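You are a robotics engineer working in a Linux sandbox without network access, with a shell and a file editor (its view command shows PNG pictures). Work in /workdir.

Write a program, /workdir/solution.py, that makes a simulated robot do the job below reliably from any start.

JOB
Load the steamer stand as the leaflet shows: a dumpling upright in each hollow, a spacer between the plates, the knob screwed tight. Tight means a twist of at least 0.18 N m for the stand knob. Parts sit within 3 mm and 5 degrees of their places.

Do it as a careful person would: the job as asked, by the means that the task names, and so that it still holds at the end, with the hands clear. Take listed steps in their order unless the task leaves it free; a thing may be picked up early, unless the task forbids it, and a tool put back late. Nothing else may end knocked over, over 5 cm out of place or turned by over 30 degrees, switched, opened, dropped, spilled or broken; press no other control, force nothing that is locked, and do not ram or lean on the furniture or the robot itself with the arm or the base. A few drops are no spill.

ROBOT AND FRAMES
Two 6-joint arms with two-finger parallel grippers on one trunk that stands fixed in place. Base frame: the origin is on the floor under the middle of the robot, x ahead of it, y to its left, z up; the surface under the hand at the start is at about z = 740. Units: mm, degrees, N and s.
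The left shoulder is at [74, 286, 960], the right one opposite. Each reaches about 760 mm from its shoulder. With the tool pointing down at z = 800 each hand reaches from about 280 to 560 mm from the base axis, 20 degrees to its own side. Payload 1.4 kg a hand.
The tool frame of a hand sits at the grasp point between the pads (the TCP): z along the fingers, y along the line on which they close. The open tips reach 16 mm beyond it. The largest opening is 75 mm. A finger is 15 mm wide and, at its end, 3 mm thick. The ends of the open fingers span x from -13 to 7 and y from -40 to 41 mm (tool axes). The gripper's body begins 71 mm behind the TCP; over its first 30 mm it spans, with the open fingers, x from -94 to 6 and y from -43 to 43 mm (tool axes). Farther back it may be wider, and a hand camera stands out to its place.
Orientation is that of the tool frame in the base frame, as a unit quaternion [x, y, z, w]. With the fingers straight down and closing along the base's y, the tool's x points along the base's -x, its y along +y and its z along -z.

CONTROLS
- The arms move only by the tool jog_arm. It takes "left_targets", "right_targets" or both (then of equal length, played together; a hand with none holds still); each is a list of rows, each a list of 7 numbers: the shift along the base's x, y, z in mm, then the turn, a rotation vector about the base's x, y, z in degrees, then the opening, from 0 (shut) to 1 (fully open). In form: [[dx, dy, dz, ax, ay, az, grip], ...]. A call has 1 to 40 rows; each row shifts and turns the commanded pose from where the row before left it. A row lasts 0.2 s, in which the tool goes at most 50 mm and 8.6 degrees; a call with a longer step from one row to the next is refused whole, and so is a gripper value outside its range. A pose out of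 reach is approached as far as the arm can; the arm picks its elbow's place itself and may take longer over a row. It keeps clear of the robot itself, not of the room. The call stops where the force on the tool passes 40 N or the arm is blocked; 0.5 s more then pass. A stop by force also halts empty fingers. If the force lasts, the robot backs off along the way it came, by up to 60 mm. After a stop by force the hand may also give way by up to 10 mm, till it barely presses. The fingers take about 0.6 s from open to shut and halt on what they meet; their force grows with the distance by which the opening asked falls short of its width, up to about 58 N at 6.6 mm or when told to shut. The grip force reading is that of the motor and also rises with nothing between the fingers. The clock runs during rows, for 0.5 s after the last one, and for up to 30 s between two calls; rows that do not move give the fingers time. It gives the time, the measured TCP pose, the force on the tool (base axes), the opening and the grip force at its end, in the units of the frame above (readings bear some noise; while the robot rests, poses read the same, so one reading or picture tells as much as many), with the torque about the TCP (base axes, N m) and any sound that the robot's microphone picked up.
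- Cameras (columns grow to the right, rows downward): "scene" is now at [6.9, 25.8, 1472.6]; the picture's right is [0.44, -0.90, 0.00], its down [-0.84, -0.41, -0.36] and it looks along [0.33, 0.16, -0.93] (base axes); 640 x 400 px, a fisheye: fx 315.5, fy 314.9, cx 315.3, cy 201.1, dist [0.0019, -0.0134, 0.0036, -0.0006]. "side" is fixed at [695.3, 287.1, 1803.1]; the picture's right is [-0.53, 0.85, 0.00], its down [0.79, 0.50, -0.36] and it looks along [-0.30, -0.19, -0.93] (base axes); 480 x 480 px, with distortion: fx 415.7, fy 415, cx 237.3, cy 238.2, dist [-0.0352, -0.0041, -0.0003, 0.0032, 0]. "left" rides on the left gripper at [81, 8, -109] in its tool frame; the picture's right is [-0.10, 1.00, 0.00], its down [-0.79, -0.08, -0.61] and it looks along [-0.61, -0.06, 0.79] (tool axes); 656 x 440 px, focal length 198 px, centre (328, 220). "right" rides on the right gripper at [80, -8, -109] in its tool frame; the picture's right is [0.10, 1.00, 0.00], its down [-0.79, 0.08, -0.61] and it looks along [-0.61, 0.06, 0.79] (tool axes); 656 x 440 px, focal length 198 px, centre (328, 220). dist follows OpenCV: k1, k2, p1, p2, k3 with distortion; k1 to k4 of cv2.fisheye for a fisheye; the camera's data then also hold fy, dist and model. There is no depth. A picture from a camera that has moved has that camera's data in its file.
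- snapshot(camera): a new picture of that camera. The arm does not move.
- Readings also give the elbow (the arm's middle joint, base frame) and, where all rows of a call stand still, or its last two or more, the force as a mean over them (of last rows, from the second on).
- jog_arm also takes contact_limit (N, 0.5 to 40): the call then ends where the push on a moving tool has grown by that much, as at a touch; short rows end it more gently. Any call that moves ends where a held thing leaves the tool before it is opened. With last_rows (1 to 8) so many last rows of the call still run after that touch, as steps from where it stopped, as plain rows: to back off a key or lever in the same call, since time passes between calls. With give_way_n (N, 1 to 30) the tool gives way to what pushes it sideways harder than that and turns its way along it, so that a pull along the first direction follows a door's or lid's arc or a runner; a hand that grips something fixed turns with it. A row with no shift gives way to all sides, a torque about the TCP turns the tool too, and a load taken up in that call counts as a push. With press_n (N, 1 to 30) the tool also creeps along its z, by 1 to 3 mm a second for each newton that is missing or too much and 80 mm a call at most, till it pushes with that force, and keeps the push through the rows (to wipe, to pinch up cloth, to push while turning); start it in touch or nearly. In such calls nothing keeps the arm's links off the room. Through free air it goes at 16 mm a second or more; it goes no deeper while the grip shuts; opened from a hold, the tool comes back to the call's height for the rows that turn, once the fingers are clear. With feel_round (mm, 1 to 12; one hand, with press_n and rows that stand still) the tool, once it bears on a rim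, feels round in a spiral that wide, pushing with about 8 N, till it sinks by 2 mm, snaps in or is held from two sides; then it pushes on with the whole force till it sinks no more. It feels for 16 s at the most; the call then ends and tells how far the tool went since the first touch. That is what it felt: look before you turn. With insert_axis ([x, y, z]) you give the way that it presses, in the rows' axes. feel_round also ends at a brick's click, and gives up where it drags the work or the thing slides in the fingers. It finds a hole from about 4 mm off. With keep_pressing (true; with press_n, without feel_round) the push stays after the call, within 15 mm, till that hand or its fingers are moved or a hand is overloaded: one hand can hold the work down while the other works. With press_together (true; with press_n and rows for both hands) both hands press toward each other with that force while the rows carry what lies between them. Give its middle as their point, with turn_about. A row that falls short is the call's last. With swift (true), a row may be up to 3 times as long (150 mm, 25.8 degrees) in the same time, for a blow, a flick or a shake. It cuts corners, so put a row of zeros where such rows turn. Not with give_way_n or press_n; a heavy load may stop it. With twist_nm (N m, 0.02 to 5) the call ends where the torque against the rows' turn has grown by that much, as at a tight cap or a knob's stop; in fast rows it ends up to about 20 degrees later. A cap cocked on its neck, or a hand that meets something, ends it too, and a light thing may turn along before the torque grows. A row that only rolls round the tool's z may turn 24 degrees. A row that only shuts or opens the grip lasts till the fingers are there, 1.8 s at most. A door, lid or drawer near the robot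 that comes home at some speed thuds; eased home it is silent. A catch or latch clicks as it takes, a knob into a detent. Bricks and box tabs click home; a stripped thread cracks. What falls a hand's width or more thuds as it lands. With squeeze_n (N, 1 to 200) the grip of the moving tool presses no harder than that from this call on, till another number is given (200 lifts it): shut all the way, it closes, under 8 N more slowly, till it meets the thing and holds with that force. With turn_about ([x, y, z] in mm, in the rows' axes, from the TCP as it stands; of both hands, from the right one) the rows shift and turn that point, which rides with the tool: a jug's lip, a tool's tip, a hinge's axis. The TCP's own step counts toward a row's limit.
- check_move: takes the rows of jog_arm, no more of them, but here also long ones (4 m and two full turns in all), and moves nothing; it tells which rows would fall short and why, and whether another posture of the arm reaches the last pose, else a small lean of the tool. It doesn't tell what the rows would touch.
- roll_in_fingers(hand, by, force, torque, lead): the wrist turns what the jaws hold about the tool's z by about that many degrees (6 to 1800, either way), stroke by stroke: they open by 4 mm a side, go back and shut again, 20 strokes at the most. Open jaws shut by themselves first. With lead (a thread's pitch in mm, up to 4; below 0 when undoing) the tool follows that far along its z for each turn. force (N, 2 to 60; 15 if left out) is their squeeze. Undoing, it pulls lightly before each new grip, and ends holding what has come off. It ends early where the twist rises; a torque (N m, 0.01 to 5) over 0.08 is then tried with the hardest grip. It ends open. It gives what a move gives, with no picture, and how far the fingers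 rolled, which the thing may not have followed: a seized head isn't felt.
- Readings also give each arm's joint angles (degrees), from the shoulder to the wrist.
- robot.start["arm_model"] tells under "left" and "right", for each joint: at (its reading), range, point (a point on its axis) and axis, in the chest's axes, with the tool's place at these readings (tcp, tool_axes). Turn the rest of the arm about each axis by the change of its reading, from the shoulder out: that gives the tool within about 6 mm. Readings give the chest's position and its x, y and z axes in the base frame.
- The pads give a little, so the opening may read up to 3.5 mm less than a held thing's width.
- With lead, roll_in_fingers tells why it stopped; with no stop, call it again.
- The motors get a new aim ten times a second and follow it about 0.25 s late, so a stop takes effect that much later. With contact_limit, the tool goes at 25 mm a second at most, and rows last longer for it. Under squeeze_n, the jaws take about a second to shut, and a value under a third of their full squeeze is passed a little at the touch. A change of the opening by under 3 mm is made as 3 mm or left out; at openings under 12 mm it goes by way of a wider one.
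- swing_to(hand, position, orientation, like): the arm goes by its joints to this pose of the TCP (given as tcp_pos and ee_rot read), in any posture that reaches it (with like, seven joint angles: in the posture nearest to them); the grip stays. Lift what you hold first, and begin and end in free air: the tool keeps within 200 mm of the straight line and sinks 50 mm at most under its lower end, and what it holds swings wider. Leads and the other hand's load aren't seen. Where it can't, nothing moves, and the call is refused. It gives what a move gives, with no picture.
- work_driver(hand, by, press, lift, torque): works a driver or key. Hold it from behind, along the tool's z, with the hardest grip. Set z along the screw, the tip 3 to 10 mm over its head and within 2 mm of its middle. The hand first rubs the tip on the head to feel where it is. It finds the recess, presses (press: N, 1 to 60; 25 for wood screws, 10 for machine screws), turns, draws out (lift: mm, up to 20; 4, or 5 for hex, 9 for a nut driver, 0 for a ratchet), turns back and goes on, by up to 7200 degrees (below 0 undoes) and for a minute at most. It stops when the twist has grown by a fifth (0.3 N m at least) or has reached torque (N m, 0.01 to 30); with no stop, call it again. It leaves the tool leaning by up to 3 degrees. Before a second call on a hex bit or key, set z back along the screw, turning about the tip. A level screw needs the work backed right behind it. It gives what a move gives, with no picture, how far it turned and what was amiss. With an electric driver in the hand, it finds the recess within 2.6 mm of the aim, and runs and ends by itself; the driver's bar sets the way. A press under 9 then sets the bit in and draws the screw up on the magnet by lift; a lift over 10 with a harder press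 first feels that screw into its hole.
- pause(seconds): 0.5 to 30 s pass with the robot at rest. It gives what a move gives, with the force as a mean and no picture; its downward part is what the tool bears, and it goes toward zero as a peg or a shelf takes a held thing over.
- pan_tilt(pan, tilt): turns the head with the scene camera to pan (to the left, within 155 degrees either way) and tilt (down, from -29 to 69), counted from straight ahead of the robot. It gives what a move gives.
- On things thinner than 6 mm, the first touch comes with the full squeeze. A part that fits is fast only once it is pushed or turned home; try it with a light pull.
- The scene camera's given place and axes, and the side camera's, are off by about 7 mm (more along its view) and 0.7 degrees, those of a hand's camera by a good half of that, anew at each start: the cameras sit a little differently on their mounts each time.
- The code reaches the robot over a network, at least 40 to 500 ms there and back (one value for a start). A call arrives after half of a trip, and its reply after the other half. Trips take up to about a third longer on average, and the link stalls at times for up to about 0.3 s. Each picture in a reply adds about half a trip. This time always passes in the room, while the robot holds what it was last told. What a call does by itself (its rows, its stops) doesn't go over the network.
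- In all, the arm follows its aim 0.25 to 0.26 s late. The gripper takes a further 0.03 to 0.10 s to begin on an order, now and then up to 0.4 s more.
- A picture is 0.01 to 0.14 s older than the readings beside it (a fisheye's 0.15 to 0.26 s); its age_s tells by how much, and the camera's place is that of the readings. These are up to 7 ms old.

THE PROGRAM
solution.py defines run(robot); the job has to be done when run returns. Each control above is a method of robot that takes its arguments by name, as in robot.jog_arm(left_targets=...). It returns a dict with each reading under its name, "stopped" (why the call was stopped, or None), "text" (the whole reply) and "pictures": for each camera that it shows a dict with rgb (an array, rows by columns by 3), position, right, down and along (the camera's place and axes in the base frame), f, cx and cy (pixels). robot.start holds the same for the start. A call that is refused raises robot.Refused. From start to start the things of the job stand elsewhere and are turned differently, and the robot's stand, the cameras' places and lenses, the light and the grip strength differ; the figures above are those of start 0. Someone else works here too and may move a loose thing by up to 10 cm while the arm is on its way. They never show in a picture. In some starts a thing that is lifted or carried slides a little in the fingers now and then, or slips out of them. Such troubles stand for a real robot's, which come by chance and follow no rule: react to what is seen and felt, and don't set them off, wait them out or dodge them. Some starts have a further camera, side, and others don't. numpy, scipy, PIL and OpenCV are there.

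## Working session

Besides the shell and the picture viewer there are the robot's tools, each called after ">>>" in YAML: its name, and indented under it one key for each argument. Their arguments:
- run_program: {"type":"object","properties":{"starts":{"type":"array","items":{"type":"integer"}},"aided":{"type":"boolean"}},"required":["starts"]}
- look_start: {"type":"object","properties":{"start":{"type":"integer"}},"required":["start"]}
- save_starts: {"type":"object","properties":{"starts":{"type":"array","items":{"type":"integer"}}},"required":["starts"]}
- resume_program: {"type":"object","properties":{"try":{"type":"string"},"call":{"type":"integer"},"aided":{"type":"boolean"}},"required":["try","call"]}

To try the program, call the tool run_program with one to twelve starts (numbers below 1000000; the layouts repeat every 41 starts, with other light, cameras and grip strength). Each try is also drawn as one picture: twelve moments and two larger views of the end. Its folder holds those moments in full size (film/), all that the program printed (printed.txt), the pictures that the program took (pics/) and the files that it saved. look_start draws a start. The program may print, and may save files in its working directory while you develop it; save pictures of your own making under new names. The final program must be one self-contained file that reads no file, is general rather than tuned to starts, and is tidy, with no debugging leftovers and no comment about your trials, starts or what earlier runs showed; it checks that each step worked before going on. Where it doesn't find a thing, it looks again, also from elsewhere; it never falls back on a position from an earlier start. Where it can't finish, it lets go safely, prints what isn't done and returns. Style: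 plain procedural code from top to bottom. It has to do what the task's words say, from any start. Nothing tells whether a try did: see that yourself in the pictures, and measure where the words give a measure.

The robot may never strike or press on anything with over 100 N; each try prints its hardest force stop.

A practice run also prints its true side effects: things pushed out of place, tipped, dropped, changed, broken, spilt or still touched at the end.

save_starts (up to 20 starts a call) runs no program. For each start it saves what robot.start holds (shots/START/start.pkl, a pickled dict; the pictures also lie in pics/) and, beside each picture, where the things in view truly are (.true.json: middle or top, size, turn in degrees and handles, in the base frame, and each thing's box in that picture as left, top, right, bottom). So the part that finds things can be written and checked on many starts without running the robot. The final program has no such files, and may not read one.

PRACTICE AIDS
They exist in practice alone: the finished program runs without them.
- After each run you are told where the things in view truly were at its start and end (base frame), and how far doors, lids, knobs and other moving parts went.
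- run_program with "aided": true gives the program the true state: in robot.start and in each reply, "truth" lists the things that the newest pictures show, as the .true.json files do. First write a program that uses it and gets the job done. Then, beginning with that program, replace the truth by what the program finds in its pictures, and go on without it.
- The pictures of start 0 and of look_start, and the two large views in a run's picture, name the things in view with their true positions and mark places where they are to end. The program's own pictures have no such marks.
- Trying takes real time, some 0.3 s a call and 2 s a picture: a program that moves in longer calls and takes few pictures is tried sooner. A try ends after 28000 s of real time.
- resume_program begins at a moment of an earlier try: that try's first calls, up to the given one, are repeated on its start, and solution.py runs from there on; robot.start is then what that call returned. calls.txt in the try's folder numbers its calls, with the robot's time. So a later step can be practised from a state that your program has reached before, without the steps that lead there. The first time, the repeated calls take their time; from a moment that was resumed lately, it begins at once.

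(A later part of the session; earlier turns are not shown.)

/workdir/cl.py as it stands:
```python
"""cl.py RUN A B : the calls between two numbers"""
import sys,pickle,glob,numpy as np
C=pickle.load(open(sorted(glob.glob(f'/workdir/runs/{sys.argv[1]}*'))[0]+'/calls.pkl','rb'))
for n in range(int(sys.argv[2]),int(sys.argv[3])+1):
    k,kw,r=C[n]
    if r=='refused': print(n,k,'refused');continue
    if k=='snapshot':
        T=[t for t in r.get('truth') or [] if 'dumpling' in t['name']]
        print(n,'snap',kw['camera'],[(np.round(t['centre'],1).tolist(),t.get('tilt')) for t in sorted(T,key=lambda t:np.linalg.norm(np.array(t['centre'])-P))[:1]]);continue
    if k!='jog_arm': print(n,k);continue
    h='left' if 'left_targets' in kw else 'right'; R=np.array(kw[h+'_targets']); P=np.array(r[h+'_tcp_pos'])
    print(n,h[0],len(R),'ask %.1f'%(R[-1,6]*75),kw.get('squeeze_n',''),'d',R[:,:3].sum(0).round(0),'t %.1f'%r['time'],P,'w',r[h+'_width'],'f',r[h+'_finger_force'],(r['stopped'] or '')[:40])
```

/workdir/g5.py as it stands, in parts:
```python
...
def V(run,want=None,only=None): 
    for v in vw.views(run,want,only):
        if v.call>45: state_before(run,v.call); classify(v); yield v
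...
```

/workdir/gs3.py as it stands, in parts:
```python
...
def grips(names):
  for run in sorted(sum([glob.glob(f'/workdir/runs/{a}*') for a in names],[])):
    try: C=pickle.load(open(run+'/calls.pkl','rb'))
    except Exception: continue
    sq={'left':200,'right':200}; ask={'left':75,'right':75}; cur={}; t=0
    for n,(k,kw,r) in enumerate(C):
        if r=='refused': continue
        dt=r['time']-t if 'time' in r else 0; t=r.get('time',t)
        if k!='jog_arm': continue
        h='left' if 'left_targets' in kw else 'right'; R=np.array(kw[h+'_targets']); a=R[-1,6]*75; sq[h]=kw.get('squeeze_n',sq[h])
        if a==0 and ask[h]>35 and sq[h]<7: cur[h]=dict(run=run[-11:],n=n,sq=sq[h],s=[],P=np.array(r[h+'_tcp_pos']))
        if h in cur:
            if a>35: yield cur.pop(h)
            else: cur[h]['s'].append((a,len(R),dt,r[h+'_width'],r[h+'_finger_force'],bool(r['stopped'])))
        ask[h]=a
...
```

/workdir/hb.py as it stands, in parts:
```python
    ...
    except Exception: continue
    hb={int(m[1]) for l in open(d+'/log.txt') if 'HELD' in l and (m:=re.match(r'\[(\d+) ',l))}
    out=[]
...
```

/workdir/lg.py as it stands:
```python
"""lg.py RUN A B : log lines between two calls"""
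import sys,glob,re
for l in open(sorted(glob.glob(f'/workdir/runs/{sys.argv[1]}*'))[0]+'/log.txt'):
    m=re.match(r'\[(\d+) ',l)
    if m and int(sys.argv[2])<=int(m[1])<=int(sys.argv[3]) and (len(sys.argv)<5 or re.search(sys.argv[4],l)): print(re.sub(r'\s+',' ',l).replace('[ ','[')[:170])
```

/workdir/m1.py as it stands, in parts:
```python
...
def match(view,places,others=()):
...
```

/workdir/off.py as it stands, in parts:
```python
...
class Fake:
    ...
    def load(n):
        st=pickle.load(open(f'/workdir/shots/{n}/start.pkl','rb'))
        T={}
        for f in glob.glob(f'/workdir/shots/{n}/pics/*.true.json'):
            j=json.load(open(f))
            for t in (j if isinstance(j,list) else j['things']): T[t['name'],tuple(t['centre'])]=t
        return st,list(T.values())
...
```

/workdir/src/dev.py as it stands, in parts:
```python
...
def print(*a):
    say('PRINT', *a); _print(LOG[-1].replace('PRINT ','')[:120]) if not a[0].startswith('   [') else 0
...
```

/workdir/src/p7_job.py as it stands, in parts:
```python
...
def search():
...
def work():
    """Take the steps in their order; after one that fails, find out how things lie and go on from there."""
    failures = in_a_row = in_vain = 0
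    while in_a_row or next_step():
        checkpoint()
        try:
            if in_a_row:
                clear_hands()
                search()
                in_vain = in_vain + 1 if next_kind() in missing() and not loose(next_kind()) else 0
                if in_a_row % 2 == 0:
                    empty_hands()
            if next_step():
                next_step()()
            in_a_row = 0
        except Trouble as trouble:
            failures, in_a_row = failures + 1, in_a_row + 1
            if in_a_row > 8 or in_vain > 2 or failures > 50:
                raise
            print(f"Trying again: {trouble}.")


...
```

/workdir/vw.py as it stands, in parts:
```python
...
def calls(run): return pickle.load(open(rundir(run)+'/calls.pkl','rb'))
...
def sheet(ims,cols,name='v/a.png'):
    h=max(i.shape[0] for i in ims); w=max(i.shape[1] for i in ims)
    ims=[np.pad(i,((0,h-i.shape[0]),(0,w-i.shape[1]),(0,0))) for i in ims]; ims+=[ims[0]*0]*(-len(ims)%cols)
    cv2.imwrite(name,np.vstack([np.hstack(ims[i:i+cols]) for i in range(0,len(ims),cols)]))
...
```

```bash
cd /workdir && python3 cl.py 042_start55 268 280 2>&1 | grep -v snap | cut -c1-150; python3 lg.py 040_start55 416 446 | cut -c1-150 | grep -v holes; cat > g15.py <<'EOF'
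from g5 import *
ims=[]
for run,cs in (('042_start55',(271,279)),('042_start59',(243,249))):
  for v in V(run,None,cs): ims.append(vw.bgr(v.rgb[::-1,::-1]))
vw.sheet(ims,2)
EOF
python3 g15.py 2>&1 | tail
```

```text
268 l 23 ask 0.0  d [-296. -272.  109.] t 502.2 [338.3 199.  965.8] w 22.8 f 32.3 
270 l 6 ask 0.0  d [ 83. -26.  10.] t 504.5 [405.8 175.7 965.8] w 22.8 f 32.5 
272 l 5 ask 0.0  d [-6.  1. -9.] t 506.6 [406.8 173.8 963.3] w 22.8 f 32.2 
273 l 8 ask 0.0  d [-2.  2. -9.] t 508.7 [405.8 174.8 949.5] w 22.8 f 32.3 
274 l 5 ask 0.0  d [-1. -5.  8.] t 510.3 [405.8 172.7 960.8] w 22.8 f 32.3 
275 l 8 ask 0.0  d [-1.  5. -9.] t 512.5 [405.1 174.7 948.6] w 22.8 f 31.8 
276 l 5 ask 0.0  d [4. 5. 8.] t 514.0 [405.3 176.1 960.9] w 22.8 f 31.5 
277 l 8 ask 0.0  d [-4. -3. -9.] t 516.2 [404.4 175.9 947.5] w 22.8 f 32.3 
278 l 8 ask 0.0  d [  0.   0. -27.] t 518.8 [405.4 175.3 932.1] w 21.8 f 31.7 
280 l 5 ask 0.0  d [ 2. -1. 41.] t 520.9 [405.5 175.6 953.9] w 21.8 f 32.4 
[416 811s] identify spacer ['0.02 0 0', '-0.13 90 96', '-0.15 90 119', '-0.17 90 84'] 0.02 
[416 811s] spot spacer True (array([381. , 396.68, 740. ]), array([-1. , -3.32, 0. ]), 0) 1.00 0.97 0.00 doubt 0.63 T [1. 2.3 0. ] tilt 0 
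[416 811s] FETCH plate [617.83 460.11 740. ] left tilt 42 pick 30 cost 11.1 
[420 820s] spot plate True (array([617.85, 460.29, 740. ]), array([0.01, 0.18, 0. ]), 0) 1.00 0.90 23.00 doubt 0.52 T [2.2 1.7 0. ] tilt 0 
[422 824s] down [-1.01 -0.25 -1.15] [-2.4 -0.4 0.8] 
[426 828s] grip [1.12 -0.06 -0.34] 23.0 32.5 
[426 828s] in hand plate True [0.22 0.36] [-0.03 -0.01 -0.09] 23.0 32.5 T [2.2 1.7 0. ] tilt 0 
[428 830s] in hand plate True [-0.01 0.03] [-0.01 0.01 0. ] 23.0 32.6 T [2.5 1.1 1. ] tilt 0 
[430 834s] in hand plate True [-0.03 0.04] [0.07 -0.01 0.09] 23.0 32.6 T [-0.2 1.4 1.6] tilt 0 
[430 834s] stack [1.26 -1.09 -0.94] 0.7 24 doubt 0.80 T [0.2 0.6 0.9] tilt 0 
[432 837s] in hand plate True [0.02 -0.08] [-0.05 -0. -0.03] 23.0 32.1 T [0.1 0.9 1.2] tilt 1 
[434 841s] down [-0.26 1.43 -2.04] [2.3 -0.8 -1.3] 
[436 845s] down [-0.1 1.4 -1.24] [1.2 0.1 -1.2] 
[438 849s] down [-0.65 0.04 -0.27] [1. 0.1 -1.2] 
[440 851s] in hand plate True [-0.02 0. ] [0.09 0.01 0. ] 23.0 32.3 T [0.3 1. 1.6] tilt 0 
[440 851s] entered 8.6 [0. 0. 0.] [0.66 0.61 2.34 0.18 -0.35 0.17] [-0.2 0.6 0.2] 
[442 856s] touch [-0.14 -0.1 0.66 -0.01 -0.12 0.01] [0.1 1. 0. ] 
[446 862s] stack [-0.53 -0.46 -0.74] 0.2 17 doubt 1.00 T [0.7 1. 0.7] tilt 0 
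[446 862s] == stack 8 
[446 862s] FETCH dumpling [542.69 -114.3 744. ] left tilt 45 pick -20 cost 14.3 
```

View /workdir/v/a.png

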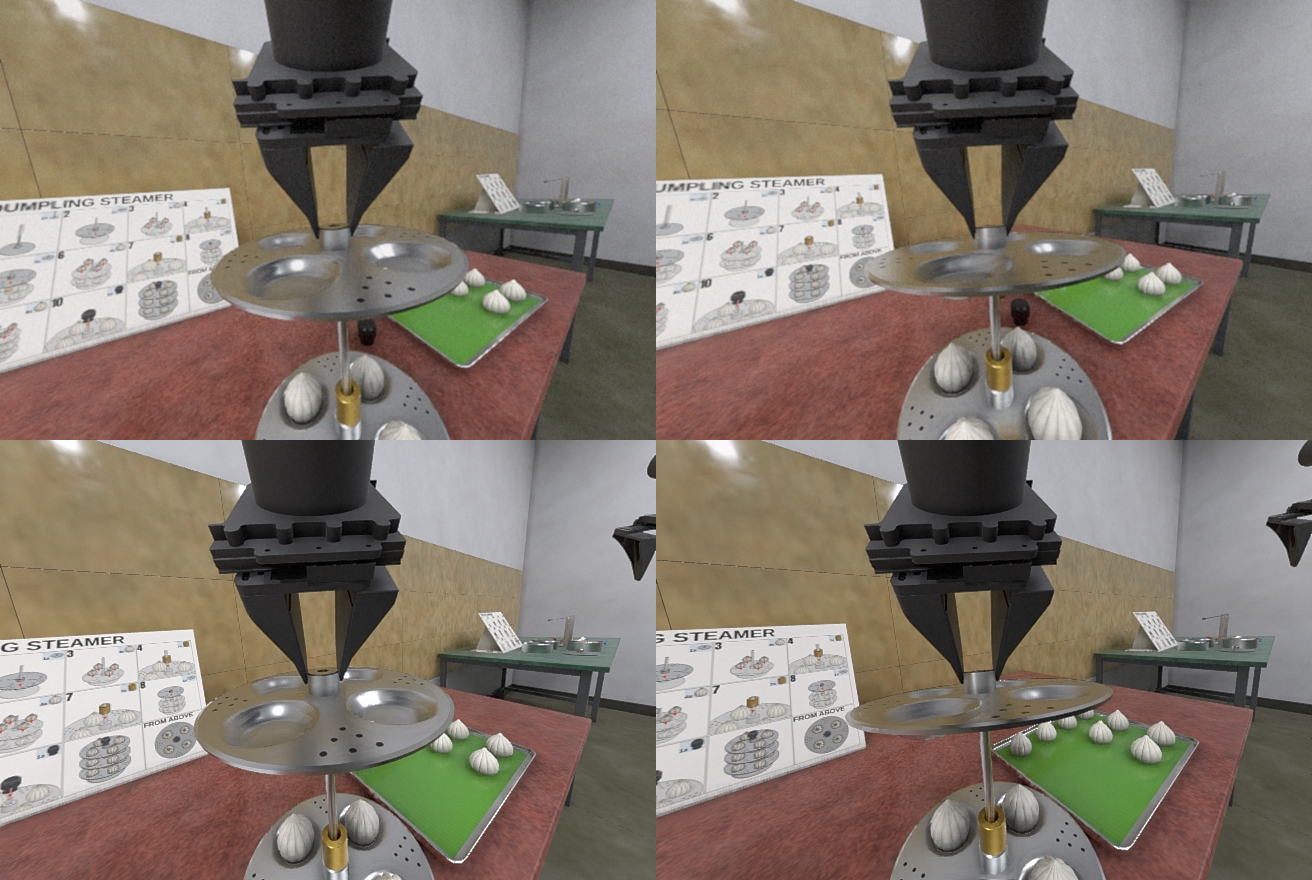

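```bash
cd /workdir && cat > pt.py <<'EOF'
"""pt.py KIND RUNS: outcome of threading by tilt"""
import sys,glob,re,collections
kind=sys.argv[1]; R=collections.defaultdict(list)
for d in sorted(sum([glob.glob(f'runs/{a}*') for a in sys.argv[2:]],[])):
    try: L=open(d+'/log.txt').read().split('\n')
    except Exception: continue
    cur=None; n=0
    for l in L:
        m=re.search(r'FETCH (\w+) \[.*?\] (\w+) tilt (\S+)',l)
        if m: cur=[m[3],m[2][0],d[5:].replace('_start','/'),[],n] if m[1]==kind else None
        m=re.search(r'== stack (\d+)',l)
        if m:
            if cur and cur[3]: R[int(cur[0])].append('%s#%d:%s'%(cur[2],cur[4],','.join(cur[3])))
            cur=None; n=int(m[1])
        if cur:
            m=re.search(r'entered (\S+)',l)
            if m: cur[3].append('%.0f'%float(m[1]))
            if 'Trying again' in l: cur[3].append('!'+l.split('again: ')[1][4:40].replace(' ','_'))
for t in sorted(R):
    bad=[x for x in R[t] if '!' in x or ',' in x]
    print(t,len(R[t]),'bad',len(bad),' '.join(bad)[:900]); print('     good',' '.join(x for x in R[t] if x not in bad)[:330] if t>20 else '')
EOF
python3 pt.py plate 029 036 040 042; python3 pt.py spacer 029 036 040 042;  python3 pt.py knob 029 036 040 042
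```

```text
-20 45 bad 1 040/41#1:!stand_is_not_where_it_was.
     good 
-13 2 bad 0 
     good 
15 21 bad 2 029/12#13:!plate_is_not_where_it_was. 036/19#13:!left_arm_stopped_short:_stopped_in_r
     good 
30 1 bad 0 
     good 029/12#13:11
42 33 bad 7 036/2#7:10,!stand_is_not_where_it_was. 040/58#6:!left_arm_stopped_short:_stopped_in_r 042/4#7:!plate_has_shifted_in_the_fingers. 042/42#7:!plate_has_shifted_in_the_fingers. 042/46#7:!plate_has_shifted_in_the_fingers. 042/55#7:!plate_has_shifted_in_the_fingers. 042/59#7:!plate_has_shifted_in_the_fingers.
     good 029/10#7:10 029/11#7:11 029/12#7:9 029/13#7:11 029/15#7:11 029/16#7:10 029/3#7:12 029/4#7:10 029/5#7:9 029/7#7:12 029/8#7:10 036/1#7:10 036/18#7:10 036/19#7:8 036/21#7:11 036/22#7:10 040/55#6:9 040/59#6:10 040/60#6:12 040/62#6:11 040/63#6:12 042/10#7:12 042/41#7:12 042/53#7:12 042/58#7:10 042/61#7:11
-20 10 bad 1 042/42#6:3,11
     good 
-13 40 bad 40 040/41#6:10,!spacer_is_not_to_be_seen_on_the_rod. 040/41#6:1,13,!spacer_does_not_go_all_the_way_down. 040/41#6:2,13,!spacer_does_not_go_all_the_way_down. 040/41#6:1,12,!spacer_does_not_go_all_the_way_down. 040/41#6:0,12,!spacer_does_not_go_all_the_way_down. 040/42#6:-0,11,!spacer_is_not_to_be_seen_on_the_rod. 040/42#6:12,!spacer_does_not_go_all_the_way_down. 040/42#6:10,!spacer_does_not_go_all_the_way_down. 040/42#6:9,!spacer_does_not_go_all_the_way_down. 040/42#6:!spacer_cannot_be_put_in_its_place_as 040/43#6:3,9,!spacer_is_not_to_be_seen_on_the_rod. 040/43#6:11,!spacer_does_not_go_all_the_way_down. 040/43#6:11,!spacer_does_not_go_all_the_way_down. 040/43#6:12,!spacer_does_not_go_all_the_way_down. 040/43#6:12,!spacer_does_not_go_all_the_way_down. 040/55#6:4,!spacer_is_not_to_be_seen_on_the_rod. 040/55#6:10,!spacer_does_not_go_all_the_way_down. 040/58#6:11,!spacer_is_not_to_be_seen_on_th
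     good 
0 4 bad 3 040/58#10:10,!spacer_is_not_to_be_seen_on_the_rod. 040/60#12:10,!spacer_is_not_to_be_seen_on_the_rod. 040/63#12:13,!spacer_is_not_to_be_seen_on_the_rod.
     good 
15 7 bad 4 040/55#12:12,!spacer_is_not_to_be_seen_on_the_rod. 040/59#12:10,!spacer_is_not_to_be_seen_on_the_rod. 040/62#12:10,!spacer_is_not_to_be_seen_on_the_rod. 042/4#12:!left_arm_stopped_short:_stopped_in_r
     good 
30 7 bad 1 036/19#12:!BERATE_drop.
     good 029/11#12:11 029/13#12:11 029/6#12:11 029/8#12:10 042/4#12:12 042/61#12:13
42 12 bad 2 036/21#12:!BERATE_drop. 036/22#12:!BERATE_drop.
     good 029/10#12:13 029/12#12:11 029/3#12:12 029/5#12:11 029/7#12:11 036/18#12:9 042/10#12:11 042/41#12:11 042/53#12:11 042/58#12:15
50 2 bad 0 
     good 029/15#12:10 029/16#12:12
54 22 bad 10 029/10#6:1,1,6,!spacer_does_not_go_all_the_way_down. 029/13#6:1,12 029/3#6:2,10 029/4#6:2,10,!spacer_does_not_go_all_the_way_down. 029/6#6:3,11 036/1#12:!BERATE_drop. 036/19#6:!spacer_has_left_the_fingers. 036/2#6:-1,0,1,0,-0,!spacer_keeps_missing_the_rod. 036/2#6:!BERATE_drop. 036/2#6:0,5
     good 029/11#6:10 029/12#6:7 029/15#6:10 029/16#6:11 029/5#6:12 029/7#6:9 029/8#6:10 036/1#6:11 036/18#6:10 036/19#6:7 036/21#6:13 036/22#6:10
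30 4 bad 4 029/10#18:3,1,2,2,1,!knob_keeps_missing_the_rod. 029/12#18:!right_arm_cannot_reach_[334._126._96 036/1#18:!BERATE_drop. 036/22#18:!BERATE_drop.
     good 
```

```bash
cd /workdir && cat > pe.py <<'EOF'
"""entries of plates at tilt 42: the two calls before the entry check"""
import sys,glob,re,pickle,numpy as np
from scipy.spatial.transform import Rotation as R
np.set_printoptions(precision=1,suppress=True,linewidth=220)
for d in sorted(sum([glob.glob(f'runs/{a}*') for a in sys.argv[1:]],[])):
    try: L=open(d+'/log.txt').read().split('\n')
    except Exception: continue
    on=False
    for i,l in enumerate(L):
        if 'FETCH' in l: on='plate' in l and 'tilt 42' in l
        if on and ('entered' in l or 'has shifted' in l):
            on=False; n=int(re.match(r'\[(\d+)',l)[1]); C=pickle.load(open(d+'/calls.pkl','rb'))
            a,b,c=[C[k] for k in (n-3,n-2,n-1)]; h='left' if 'left_targets' in c[1] else 'right'
            J=lambda x:np.array(x[2][h+'_joint angles'])[[0,1,3,4,5,6]]; T=np.array(c[1][h+'_targets'])
            print(d[5:].replace('_start','/'),'BAD ' if 'shifted' in l else 'good',len(T),T[:,:6].sum(0),'first',T[0,:6],'dq',J(b)-J(a),J(c)-J(b),'f',c[2][h+'_finger_force'])
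EOF
python3 pe.py 036 040 042
```

```text
036/1 good 8 [ -0.6  -0.7 -27.7   1.    1.9   0.5] first [ -0.3  -1.3 -12.2   1.2   1.3  -0.1] dq [ 0.  -1.9  6.6 -7.8  0.   0. ] [ 0.1  1.3  2.3 -3.3  0.   0. ] f 38.3
036/18 good 8 [ -0.8  -2.1 -24.2   1.1   1.6   1.3] first [-0.3 -0.6 -9.6  0.7  1.2  0.2] dq [ 0.  -1.9  6.  -7.3 -0.4 -0.2] [ 0.5  1.2  2.7 -4.   0.8  0.8] f 34.4
036/19 good 9 [ -0.1   0.8 -23.1   1.8   0.9  -1.2] first [ 0.1 -0.9 -6.4  0.9  0.9 -0.4] dq [ 0.1 -2.3  5.8 -6.7  0.   0.6] [-0.1  0.9  3.  -3.8 -0.3 -0.4] f 36.1
036/2 good 8 [ -4.2  -2.4 -38.3   2.5   2.6  -1.6] first [ -0.6  -0.4 -10.1   1.2   0.8  -0.4] dq [ 0.4 -2.1  6.9 -7.4  0.9  0.6] [ 0.1  0.1  3.5 -4.  -0.2 -0.4] f 34.3
036/21 good 8 [  3.3   6.4 -24.9   0.7   1.7   2.1] first [ 1.6  0.6 -8.6  0.5  1.3  0.3] dq [ 0.1 -1.9  6.3 -7.5 -0.7 -0.5] [-0.4  1.2  2.8 -3.6  0.   0.1] f 38.8
036/22 good 8 [ -1.8  -1.1 -23.6   1.2   1.1   0.2] first [-0.5  0.1 -7.5  0.8  0.8  0.1] dq [-0.6 -1.9  6.1 -6.8 -0.6  0. ] [ 0.5  0.9  2.9 -3.8  0.6  0.1] f 32.4
040/55 good 8 [ -0.1  -0.  -26.    2.    1.3   0.2] first [  0.1  -1.1 -10.3   0.6   1.3  -0.1] dq [ 0.  -1.5  6.  -7.4 -0.2  0.5] [ 0.3  1.   2.4 -3.3  0.5  0. ] f 32.3
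040/59 good 8 [ -0.4  -1.3 -24.4   1.    1.6   1.3] first [ -0.6  -0.2 -10.    0.6   1.3   0.2] dq [-0.1 -2.2  6.7 -7.9 -0.2 -0.1] [ 0.3  1.   2.8 -4.   0.3  0.2] f 36.1
040/60 good 8 [  0.3  -0.5 -24.6   1.8   1.2   0.5] first [ 0.1 -1.  -8.2  0.7  1.2 -0.1] dq [-0.1 -2.   5.9 -7.  -0.7  0.7] [ 0.4  1.5  2.7 -4.   0.4  0.3] f 34.3
040/62 good 8 [  1.8   3.9 -25.2   2.4   0.8   0. ] first [ 1.1  0.6 -8.5  0.8  1.   0.1] dq [-0.2 -1.5  5.7 -7.  -0.6  0.7] [ 0.   1.   3.  -4.1  0.5 -0.2] f 38.5
040/63 good 8 [  1.7   2.9 -22.9   1.4   1.    0.8] first [ 0.5  0.7 -6.5  0.5  0.9  0.1] dq [ 0.1 -2.1  6.1 -7.2 -0.3  0.2] [ 0.   1.4  2.7 -3.8  0.   0. ] f 32.5
042/10 good 8 [ -0.3  -0.5 -25.7   2.2   1.   -0.8] first [ 0.4  0.  -9.1  0.7  1.1 -0.1] dq [-0.1 -1.8  6.2 -7.8 -0.3  0.5] [ 0.2  1.3  2.6 -3.5  0.2 -0.3] f 32.0
042/4 BAD  8 [  1.4   2.3 -23.5   1.9   1.2  -0.3] first [ 1.2  0.6 -7.9  0.4  1.2  0.1] dq [-0.3 -2.1  6.1 -7.3 -0.4  0.2] [ 0.2  1.5  2.7 -4.1  0.4  0. ] f 30.2
042/41 good 8 [ -1.4  -0.5 -27.1   2.    0.8   0.3] first [  0.5   0.5 -10.3   1.2   0.8   0.3] dq [-0.2 -1.7  6.7 -8.2 -0.7  0.5] [ 0.5  1.2  2.5 -3.8  0.7  0.1] f 35.4
042/42 BAD  8 [  0.7   0.9 -27.3   1.6   1.3  -0.2] first [  0.6  -0.3 -10.    0.9   1.1  -0.1] dq [ 0.1 -1.8  6.2 -7.3  0.4 -0.1] [ 0.1  1.   2.7 -4.   0.6 -0.3] f 37.1
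042/46 BAD  8 [ -0.4  -0.7 -25.6   1.1   1.8   0.9] first [ 1.2 -0.4 -7.7  0.4  1.   0.2] dq [-0.2 -1.8  6.3 -7.7 -0.9  0.1] [ 0.2  0.7  1.9 -3.3  0.2  0.3] f 31.5
042/53 good 8 [ -0.9  -1.1 -23.9   1.7   1.    0. ] first [-0.7 -0.7 -8.6  0.8  1.  -0.1] dq [-0.5 -2.1  6.4 -7.2 -0.4  0.3] [ 0.6  1.2  2.6 -3.8  0.4  0.4] f 32.4
042/55 BAD  8 [  0.4   0.1 -26.7   0.2   2.3   1.2] first [  0.3  -0.7 -12.5   0.4   1.7   0. ] dq [-0.1 -1.8  6.5 -8.  -0.5 -0.3] [ 0.   1.5  2.3 -3.5  0.   0.2] f 31.7
042/58 good 8 [ -1.3  -1.6 -22.9   1.7   0.9   0. ] first [ 0.6 -0.7 -5.4  0.9  0.4  0. ] dq [-0.3 -2.2  6.2 -7.1 -1.   0.3] [ 0.2  0.6  2.8 -3.5  0.1  0. ] f 34.2
042/59 BAD  8 [  1.1   1.2 -24.    0.4   1.6  -1.1] first [ 1.5 -0.7 -7.4  0.4  1.1 -0.4] dq [ 0.2 -1.8  5.9 -7.3  0.2  0.7] [-0.3  0.9  2.4 -4.5 -0.3 -0.6] f 34.0
042/61 good 8 [ -1.9  -2.6 -27.    2.2   0.8   0. ] first [  0.3  -0.7 -11.5   1.3   1.    0.1] dq [-0.1 -1.4  6.1 -7.6 -0.5  0.4] [ 0.4  1.3  2.3 -3.6  0.4  0.5] f 33.5
```

```bash
cd /workdir && wc -l src/*.py && cat src/p6_skills.py
```

```text
    95 src/dev.py
   229 src/p1_kin.py
   215 src/p2_motion.py
   305 src/p3_calib.py
   465 src/p4_things.py
   241 src/p5_plan.py
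   460 src/p6_skills.py
   564 src/p7_job.py
  2574 total


# ---------------------------------------------------------------- what is where

def in_tool(thing, tool):
    return new_thing(thing.kind, (thing.place - tool[0]) @ tool[1], tool[1].T @ thing.axes)


def in_room(load, tool):
    return new_thing(load.kind, tool[0] + tool[1] @ load.place, tool[1] @ load.axes)


def yaw_of(thing):
    return bearing(thing.axes[:, 0])


def stack(kind=None):
    """The parts that are in their places, from the bottom up."""
    return sorted((thing for thing in W.things if thing.done and kind in (None, thing.kind)), key=lambda thing: thing.place[2])


def loose(kind):
    return [thing for thing in obstacles() if thing.kind == kind and not thing.done]


def lies_on(plate, kind, place):
    return plate.kind == "plate" and kind in SMALL and length((plate.place - place)[:2]) < RADIUS["plate"]


def astray():
    """Loose parts that lie on a plate."""
    return [thing for thing in obstacles() if not thing.done and any(lies_on(other, thing.kind, thing.place) for other in obstacles())]


def fallen(thing):
    """Whether a loose part has to be stood up first; on a plate, it may lean more than can be seen."""
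    return lean_of(thing) > 20 or thing in astray()


def seat():
    """Where the next part comes to rest on the rod."""
    return W.stand.place + UP * sum(HEIGHT[thing.kind] for thing in stack() if thing.kind in ("stand", "plate", "spacer"))


def rod_top():
    return W.stand.place + HEIGHT["rod"] * UP


def hollows():
    return on_thing(stack("plate")[-1], HOLLOWS)


def empty_hollows():
    return [n for n, base in enumerate(hollows()) if all(length(thing.place - base) > 10 for thing in stack("dumpling"))]


def sits_right(dumpling, within):
    return lean_of(dumpling) < 20 and length(hollows() - dumpling.place).min() < within


def held_things(view):
    arm = W.arms.get(view.camera)
    return [in_room(arm.load, view.tool)] if arm and arm.load else []


def in_the_way(view, kind, place, but=None):
    """What may hide a part at a place or blur its outline; of a plate that it lies on, only the hub."""
    level = support_height(kind, place)
    others = [other for other in with_rod(obstacles(but)) if other.place[2] + HEIGHT[other.kind] > level]
    return [new_thing("spacer", other.place + 4 * UP) if lies_on(other, kind, place) else other for other in others] + held_things(view)


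def lose(thing):
    """Forget a part that is not where it was thought to be; it will be searched for."""
    W.things.remove(thing)
    W.lost_at = thing.place
    return thing


def spot(view, thing):
    """Refine where a loose thing is and which way up. Says whether the picture shows that."""
    others = in_the_way(view, thing.kind, waist_of(thing), thing)
    on_steel = thing.kind == "dumpling" and any(lies_on(other, thing.kind, thing.place) for other in obstacles())
    found, seen, fits = fit_outline(view, thing, SLIDING, others)
    good = seen > 0.3 and fits > 0.6 and not on_steel
    found, score = found if good else thing, 0
    if thing.kind == "plate" and good:
        found, score = fit_holes(view, found, SLIDING_AND_SPINNING, others)
        found, good = new_thing("plate", at_height(found.place, thing.place[2]), about(2, yaw_of(found))), score >= 8
    elif thing.kind == "dumpling" and thing.sure and lean_of(thing) > 20:
        found, score, _ = dumpling_from([sight_dumpling(view, waist_of(thing), 10)], waist_of(thing), thing.axes[:, 2])
        good = score > LIKELY - 0.07
    elif thing.kind == "dumpling":
        standing = found if lean_of(found) < 20 else resting("dumpling", waist_of(found))
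        pleated, score = fit_pleats(view, standing, square(6 if good else 9), others)
        found, good = (pleated, True) if score > PLEATED else (found, good and thing.sure and length(found.place - thing.place) < 5)
    elif thing.kind in FALLEN and not (good and thing.sure):
        found = identify(view, thing.kind, waist_of(found), others)
        good = found is not None
    note("spot", thing.kind, good, good and (found.place, found.place - thing.place, round(lean_of(found))), "%.2f %.2f %.2f" % (seen, fits, score), "doubt %.2f" % view.doubt, vs_truth(found or thing))
    if good:
        thing.place, thing.axes, thing.sure = found.place, found.axes, True
    return good


def study_dumpling(view, dumpling):
    """Find out from several sides how a dumpling lies. Says whether it is there."""
    waist, sightings, dumpling.sure = waist_of(resting("dumpling", waist_of(dumpling))) + 4 * UP, [], False
    for view in chain([view], islice(views_of(waist), 3)):
        if sightings and spot(view, dumpling):
            return True
        sightings.append(sight_dumpling(view, waist, 15))
        found, score, lead = dumpling_from(sightings, waist)
        note("study", found.place, "%d %d %.2f %.2f" % (lean_of(found), bearing(found.axes[:, 2]), score, lead), vs_truth(found))
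        if len(sightings) > 1 and (lead > 0.12 or score < LIKELY - 0.1):
            break
    if score > LIKELY:
        found = found if lean_of(found) > 35 else resting("dumpling", waist_of(found))
        dumpling.place, dumpling.axes, dumpling.sure = found.place, found.axes, True
    return dumpling.sure


def spot_or_lose(view, thing):
    """Spot a part, from other sides if something is there that this picture does not show well. Says whether it did."""
    if spot(view, thing):
        return True
    pixels = project(view, waist_of(thing) + square(4, 2)[None])
    if thing.kind in SMALL and sample((view.grades["table"] + view.grades["leaf"]).astype(np.float32), pixels, 0).mean() < 0.6:
        if study_dumpling(view, thing) if thing.kind == "dumpling" else any(spot(other, thing) for other in views_of(waist_of(thing))):
            return False
    W.mirages.append(lose(thing))
    raise Trouble(f"the {thing.kind} is not where it was")


def top_layer():
    """The top plate, or else the stand, and what it bears."""
    return [thing for thing in stack() if thing.place[2] >= (stack("plate") or [W.stand])[-1].place[2]]


def spin_about_rod(things, angle):
    spin, rod = about(2, angle), W.stand.place
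    for thing in things:
        thing.place, thing.axes = rod + spin @ (thing.place - rod), spin @ thing.axes


def spot_stand(view):
    """Refine where the stand is, by its top plate once it has one. Says whether that worked."""
    before, top = W.stand.place, (stack("plate") or [W.stand])[-1]
    if top is W.stand:
        found, seen, fits = fit_outline(view, top, SLIDING, obstacles(top) + held_things(view))
        good = seen > 0.45 and fits > 0.55
        found = found if length(found.place - before) > 2.5 else top
        note("stand", found.place - before, "%.2f %.2f" % (seen, fits), "doubt %.2f" % view.doubt, vs_truth(found))
    else:
        others = top_layer()[1:] + [new_thing("rod", before)] + held_things(view)
        found, holes = fit_holes(view, top, SLIDING_AND_SPINNING, others)
        good = holes >= 7
        if not good:
            found, holes = fit_holes(view, top, SLIDING_AND_SPINNING, others, 22)
            good = holes >= 10
        note("stack", found.place - top.place, "%.1f" % (yaw_of(found) - yaw_of(top)), holes, "doubt %.2f" % view.doubt, vs_truth(found))
    if good and (view.doubt < 1.2 or length(found.place - top.place) > 6):
        spin_about_rod(top_layer(), yaw_of(found) - yaw_of(top))
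        for thing in stack():
            thing.place = thing.place + (found.place - before) * [1, 1, 0]
    return good


def on_the_rod(view, kind, base):
    """The part, if the picture shows one of this kind on the rod with its base there; else None."""
    guess = new_thing(kind, base)
    if kind == "plate":
        found, holes = fit_holes(view, guess, SLIDING_AND_SPINNING, [new_thing("rod", W.stand.place)])
        guess.axes, guess.done = about(2, yaw_of(found)), holes >= 9
    else:
        core = base + 0.75 * CLOUDS[kind][::6] + HEIGHT[kind] / 8 * UP
        cover = sample(np.float32(view.grades[kind] * in_sight(view, [])), project(view, core + square(3, 1.5)[:, None]), 0).mean(1).max()
        guess.done = cover > {"spacer": 0.33, "knob": 0.92}[kind]
        note("cover %.2f" % cover)
    note("on the rod?", kind, guess.done, vs_truth(guess))
    guess.sure = True
    return guess if guess.done else None


def still_holds(arm):
    if arm.load.kind == "dumpling":
        return 22 < arm.width < 38 and arm.pinch > 0.7
    return -4.5 < arm.width - HOLDS[arm.load.kind].width < 3


def fit_held_plate(view, plate):
    """Fit the holes of a plate that may have slid, tipped or turned in the fingers."""
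    changes = [np.r_[-down * UP, tip * view.tool[1][:, 1]] for down in (0, 4, 8) for tip in (0, 4, -4)]
    guesses = [moved(plate, change, view.tool[0]) for change in changes]
    return max((fit_holes(view, guess, 5 * np.eye(6), yaws=np.arange(-18, 19.0)) for guess in guesses), key=lambda fit: fit[1])


def check_load(arm, view, standing=False):
    """Measure how the part sits in the fingers: where it stands as they shut, or later how far it has slid down."""
    load, held = arm.load, in_room(arm.load, view.tool)
    if not still_holds(arm):
        raise Trouble(f"the {load.kind} has left the fingers")
    across = view.tool[1][:, 1]
    along = np.cross(across, UP) if standing else UP
    if load.kind == "plate":
        found, holes = fit_held_plate(view, held)
        good = holes >= 8
        note("holes", holes)
    elif load.kind == "dumpling":
        reach = np.arange(-5, 5.1, 0.5) if standing else np.arange(-15, 5, 0.5)
        shifts = np.array([far * along + aside * across for far in reach for aside in np.arange(-1.5, 2, 0.5)])
        found, score = fit_pleats(view, held, shifts, squash=np.eye(3) - (1 - arm.width / 36.4) * np.outer(across, across))
        good = score > PLEATED
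        note("pleats %.2f" % score)
    else:
        found, seen, fits = fit_outline(view, held, np.c_[[30 * along, 5 * across], np.zeros((2, 3))])
        good = seen > 0.15 and fits > 0.5
        note("outline %.2f %.2f" % (seen, fits))
    note("in hand", load.kind, good, (found.place - held.place) @ np.array([along, across]).T, turn_of(found.axes @ held.axes.T), arm.width, arm.pinch, vs_truth(held))
    if load.kind == "plate" and not good:
        raise Trouble("the plate has shifted in the fingers")
    shown = unit(held.place - view.place)[2] < -0.35 if standing else abs(found.place - held.place)[2] > 2
    if good and (shown or load.kind == "plate"):
        found = in_tool(found, view.tool)
        load.place, load.axes = found.place, found.axes


# ---------------------------------------------------------------- taking and putting

def hover_over(arm, thing, load, heading):
    """Go over a part and look at it. Says whether it stands as the plan took it to."""
    make_room_for(arm)
    jaws(arm, HOLDS[thing.kind].width + HOLDS[thing.kind].slack)
    place, axes = pose_for(load, thing.place, heading)
    travel(arm, place + HOVER * UP, axes)
    before = new_thing(thing.kind, thing.place, thing.axes)
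    if not spot_or_lose(look(arm), thing):
        return False
    spin = wrap(yaw_of(thing) - yaw_of(before), 90) if thing.kind == "plate" else 0
    return length(thing.place - before.place) < 10 and thing.axes[:, 2] @ before.axes[:, 2] > 0.95 and abs(spin) < 4


def grip(arm, thing, load):
    """Shut the jaws on a part, which they centre between them."""
    jaws(arm, 0, HOLDS[thing.kind].squeeze)
    view = look(arm)
    arm.load = in_tool(thing, view.tool)
    note("grip", arm.load.place - load.place, arm.width, arm.pinch)
    arm.load.place[1], arm.load.tilt, arm.load.thing = load.place[1], load.tilt, thing
    check_load(arm, view, standing=True)


def take(arm, thing, load, heading):
    place, axes = off_the_deck(*pose_for(load, thing.place, heading))
    come_down(arm, place, axes, (2.5, 2.2), load.place)
    grip(arm, thing, load)
    arm.bears = WEIGHT[thing.kind]
    glide(arm, place + HOVER * UP, axes, 0.3)
    check_load(arm, look(arm))


def let_go(arm, base):
    thing, hold, held = arm.load.thing, HOLDS[arm.load.kind], in_room(arm.load, tool_pose(arm))
    thing.place, thing.axes = base, about(2, yaw_of(held))
    if arm.load.tilt is not None:
        lean = FALLEN.get(thing.kind, [lean_of(held)])[0]
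        lying = 55 < lean_of(held) < (125 if thing.kind == "spacer" else 181)
        axes = about(2, bearing(held.axes[:, 2])) @ about(1, lean) if lying else np.eye(3)
        thing.place, thing.axes, thing.sure = resting(thing.kind, waist_of(held), axes).place, axes, False
    arm.load, arm.bears = None, 0.0
    jaws(arm, hold.width + hold.slack / 2)
    return thing


def lift_clear(arm, least=HOVER):
    """Lift the hand by the least height and on till it and its load are clear; straight up, if the arm reaches."""
    place, axes = tool_pose(arm)
    inward = -toward(bearing(place - arm.foot))
    places = np.array([place + up * UP + back * inward for back in (0, 25) for up in np.arange(least, 200, 10)])
    spare, gaps = clearance(arm, places, np.tile(axes, (len(places), 1, 1)), max(arm.opening, arm.width), obstacles(), arm.load)
    merits = np.where(spare > 0.5, np.minimum(gaps, 14) - length((places - place)[:, :2]), -99)
    glide(arm, places[np.argmax(merits.round(3))], axes, 0.3)


def put_down(arm, base, heading):
    """Put the part on the table or the leaf."""
    place, axes = pose_for(arm.load, base, heading)
    travel(arm, place + HOVER * UP, axes)
    check_load(arm, look(arm))
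    if arm.load.kind == "dumpling":
        come_down(arm, *pose_for(arm.load, base + 2 * UP, heading), (4, 1.8), arm.load.place)
    else:
        glide(arm, *pose_for(arm.load, base + 8 * UP, heading))
        touch_down(arm, *pose_for(arm.load, base, heading))
    thing = let_go(arm, base)
    lift_clear(arm)
    spot_or_lose(look(arm), thing)


def look_at_stand(arm, place, axes):
    """Find the stand from beside a pose over it, where the load does not hide it."""
    target = on_thing(stack("plate")[-1], STEAM_HOLES) if stack("plate") else on_thing(W.stand, CLOUDS["stand"][:72:3])
    offsets = [[way, out, 0, 0, tilt] for way in range(-32, 33, 8) for out in (0, -70, 50) for tilt in (0, 15)]
    places, attitudes = node_poses(arm, as_node(arm, place, axes) + offsets)
    spare, gaps = clearance(arm, places, attitudes, arm.width, obstacles(), arm.load)
    options = []
    for n in np.flatnonzero((spare > 3) & (gaps > 12)):
        view = Record(**{**vars(arm.view), "tool": (places[n], attitudes[n]), "width": arm.width})
        view.place, view.axes = lens_pose(arm, arm.errors, *view.tool)
        share = sample(in_sight(view, held_things(view)), project(view, target)[None], 0).mean()
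        detour = length(places[n] - place) + length(places[n] - tool_pose(arm)[0])
        options.append((0.5 * detour + 3 * offsets[n][4] - 700 * min(share, 0.85), n))
    for _, n in sorted(options)[:10:3]:
        with suppress(NoWay):
            travel(arm, places[n], attitudes[n])
            view = look(arm)
            if arm.load:
                check_load(arm, view)
            if spot_stand(view):
                return
    W.stand_lost, W.lost_at = True, W.stand.place
    raise Trouble("the stand is not where it was")


def onto_rod(arm, heading):
    """Lower the held part over the rod's end; where it lands on that instead, try a little to each side."""
    def pose(up, aside=0):
        return pose_for(arm.load, rod_top() + aside + up * UP, heading)

    look_at_stand(arm, *pose(22))
    travel(arm, *pose(22))
    check_load(arm, look(arm))
    for aside in np.vstack([np.zeros(3), 2.2 * toward(heading + np.array([0, 180, 90, 270]))]):
        come_down(arm, *pose(4, aside), (1.1, 3), arm.load.place)
        glide(arm, *pose(-11, aside), 0.1, False)
        view = look(arm)
        check_load(arm, view)
        depth = rod_top()[2] - in_room(arm.load, view.tool).place[2]
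        note("entered %.1f" % depth, aside, miss_of(arm, *pose(-11, aside)), arm.force)
        if depth > 3.5:
            arm.load.place = arm.load.place - aside @ view.tool[1]
            return
    raise Trouble(f"the {arm.load.kind} keeps missing the rod")


def thread_on(arm, heading, yaw=None):
    """Lower a spacer, or a plate with its hollows turned to yaw, down the rod."""
    onto_rod(arm, heading)
    base = seat()
    if yaw is not None:
        heading += wrap(yaw - yaw_of(in_room(arm.load, pose_for(arm.load, base, heading))), 90)
    glide(arm, *pose_for(arm.load, base + 6 * UP, heading), 0.25, False)
    touch_down(arm, *pose_for(arm.load, base, heading))
    thing = let_go(arm, base)
    thing.done = True
    leave_rod(arm)
    if thing.kind == "spacer" and not on_the_rod(arm.view, "spacer", base):
        lose(thing)
        raise Trouble("the spacer is not to be seen on the rod")


def leave_rod(arm):
    lift_clear(arm, max(HOVER, rod_top()[2] + 20 - tool_pose(arm)[0][2]))
    if not spot_stand(look(arm)):
        look_at_stand(arm, *tool_pose(arm))


def nest(arm, number, heading):
    """Set a dumpling into a hollow of the top plate."""
    def pose(up):
        return off_the_deck(*pose_for(arm.load, hollows()[number] + up * UP, heading))

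    travel(arm, *pose(HOVER))
    view = look(arm)
    check_load(arm, view)
    if not spot_stand(view):
        look_at_stand(arm, *pose(HOVER + 40))
        travel(arm, *pose(HOVER))
    come_down(arm, *pose(2.0), (1.4, 1.8), arm.load.place)
    dumpling = let_go(arm, hollows()[number])
    lift_clear(arm)
    view = look(arm)
    spot_stand(view)
    dumpling.place, dumpling.sure = hollows()[number], False
    spot_or_lose(view, dumpling)
    note("NESTED", dumpling.place - hollows()[number], vs_truth(dumpling))
    dumpling.done = lean_of(dumpling) < 20
    if dumpling.done and not sits_right(dumpling, 3.3):
        review(dumpling)
    if not dumpling.done:
        raise Trouble("the dumpling does not sit right in its hollow")


# ---------------------------------------------------------------- screwing

PITCH, THREAD_LENGTH, TIGHT = 1.25, 7.0, 0.38  # the twist read for tight leaves room for the joints' friction


def stroke_range(arm, load):
    """The first and last heading of the longest clockwise stroke that the arm can give the knob."""
    headings = bearing(W.stand.place - arm.foot) + np.arange(120, -121, -5.0)
    solids = [thing for thing in obstacles() if thing.kind != "knob"]
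    spare = spare_angle(arm, motor_angles(arm, *pose_for(load, seat(), headings)))
    good = (spare > 5) & np.isfinite(heading_costs(arm, load, seat(), 30, HOLDS["knob"].slack, solids, headings))
    runs = [run[good[run]] for run in np.split(np.arange(len(good)), np.flatnonzero(np.diff(good)) + 1)]
    run = max(runs, key=len)
    return (headings[run[0]], headings[run[-1]]) if len(run) else (0.0, 0.0)


def stroke(arm, first, last):
    """Turn the gripped knob, in ever smaller steps as it nears its seat. Says whether it is tight.

    The hand presses down meanwhile: only its friction on the table keeps the stand from turning along.
    """
    heading, twist = first, 0.0
    base = in_room(arm.load, tool_pose(arm)).place
    while heading > last and twist < TIGHT:
        arm.bears = -2.4 if twist > 0.13 or W.turned > 1500 else -0.8
        step = min(12 if twist > 0.13 else 28 if W.turned > 1500 else 80, heading - last)
        heading, W.turned = heading - step, W.turned + step
        glide(arm, *pose_for(arm.load, at_height(W.stand.place, base[2]), heading), 1.2 if step > 30 else 0.7, False)
        twist = arm.torque[2]
        note("turn %d" % W.turned, in_room(arm.load, tool_pose(arm)).place - seat(), arm.force, arm.torque)
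    arm.bears = 0.0
    glide(arm, *pose_for(arm.load, at_height(W.stand.place, base[2]), heading + 10 * twist), 0.7, False)
    return twist >= TIGHT


def screw_tight(arm, load):
    """Screw the knob down, stroke by stroke."""
    knob, (first, last) = stack("knob")[0], stroke_range(arm, load)

    def base():
        return seat() + max(THREAD_LENGTH - PITCH * W.turned / 360, 0) * UP

    while W.turned < 3600:
        if not arm.load:
            if not spot_stand(look(arm)):
                leave_rod(arm)
                travel(arm, *pose_for(load, base() + 30 * UP, first))
            glide(arm, *pose_for(load, base() + 2 * UP, first))
            knob.place = base()
            grip(arm, knob, load)
        tight = stroke(arm, first + wrap(bearing(tool_pose(arm)[1][:, 1]) - 90 - first), last)
        let_go(arm, base())
        jaws(arm, HOLDS["knob"].width + HOLDS["knob"].slack)
        if tight:
            break
        headings = np.linspace(last, first - 8, 60)
        follow(arm, through(arm, *pose_for(load, base() + 2 * UP, headings)), 1.4)
    lift_clear(arm, 20)
    view = look(arm)
    spot_stand(view)
    found, seen, fits = fit_outline(view, new_thing("knob", seat()), SINKING)
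    note("KNOB", found.place - seat(), "%.2f %.2f" % (seen, fits), W.turned, vs_truth(found))
    if not tight:
        raise Trouble("the knob turns without getting tight")
    if fits > 0.5 and found.place[2] > seat()[2] + 3.5:
        raise Trouble("the knob jams above the top plate")
    W.tight = True
```

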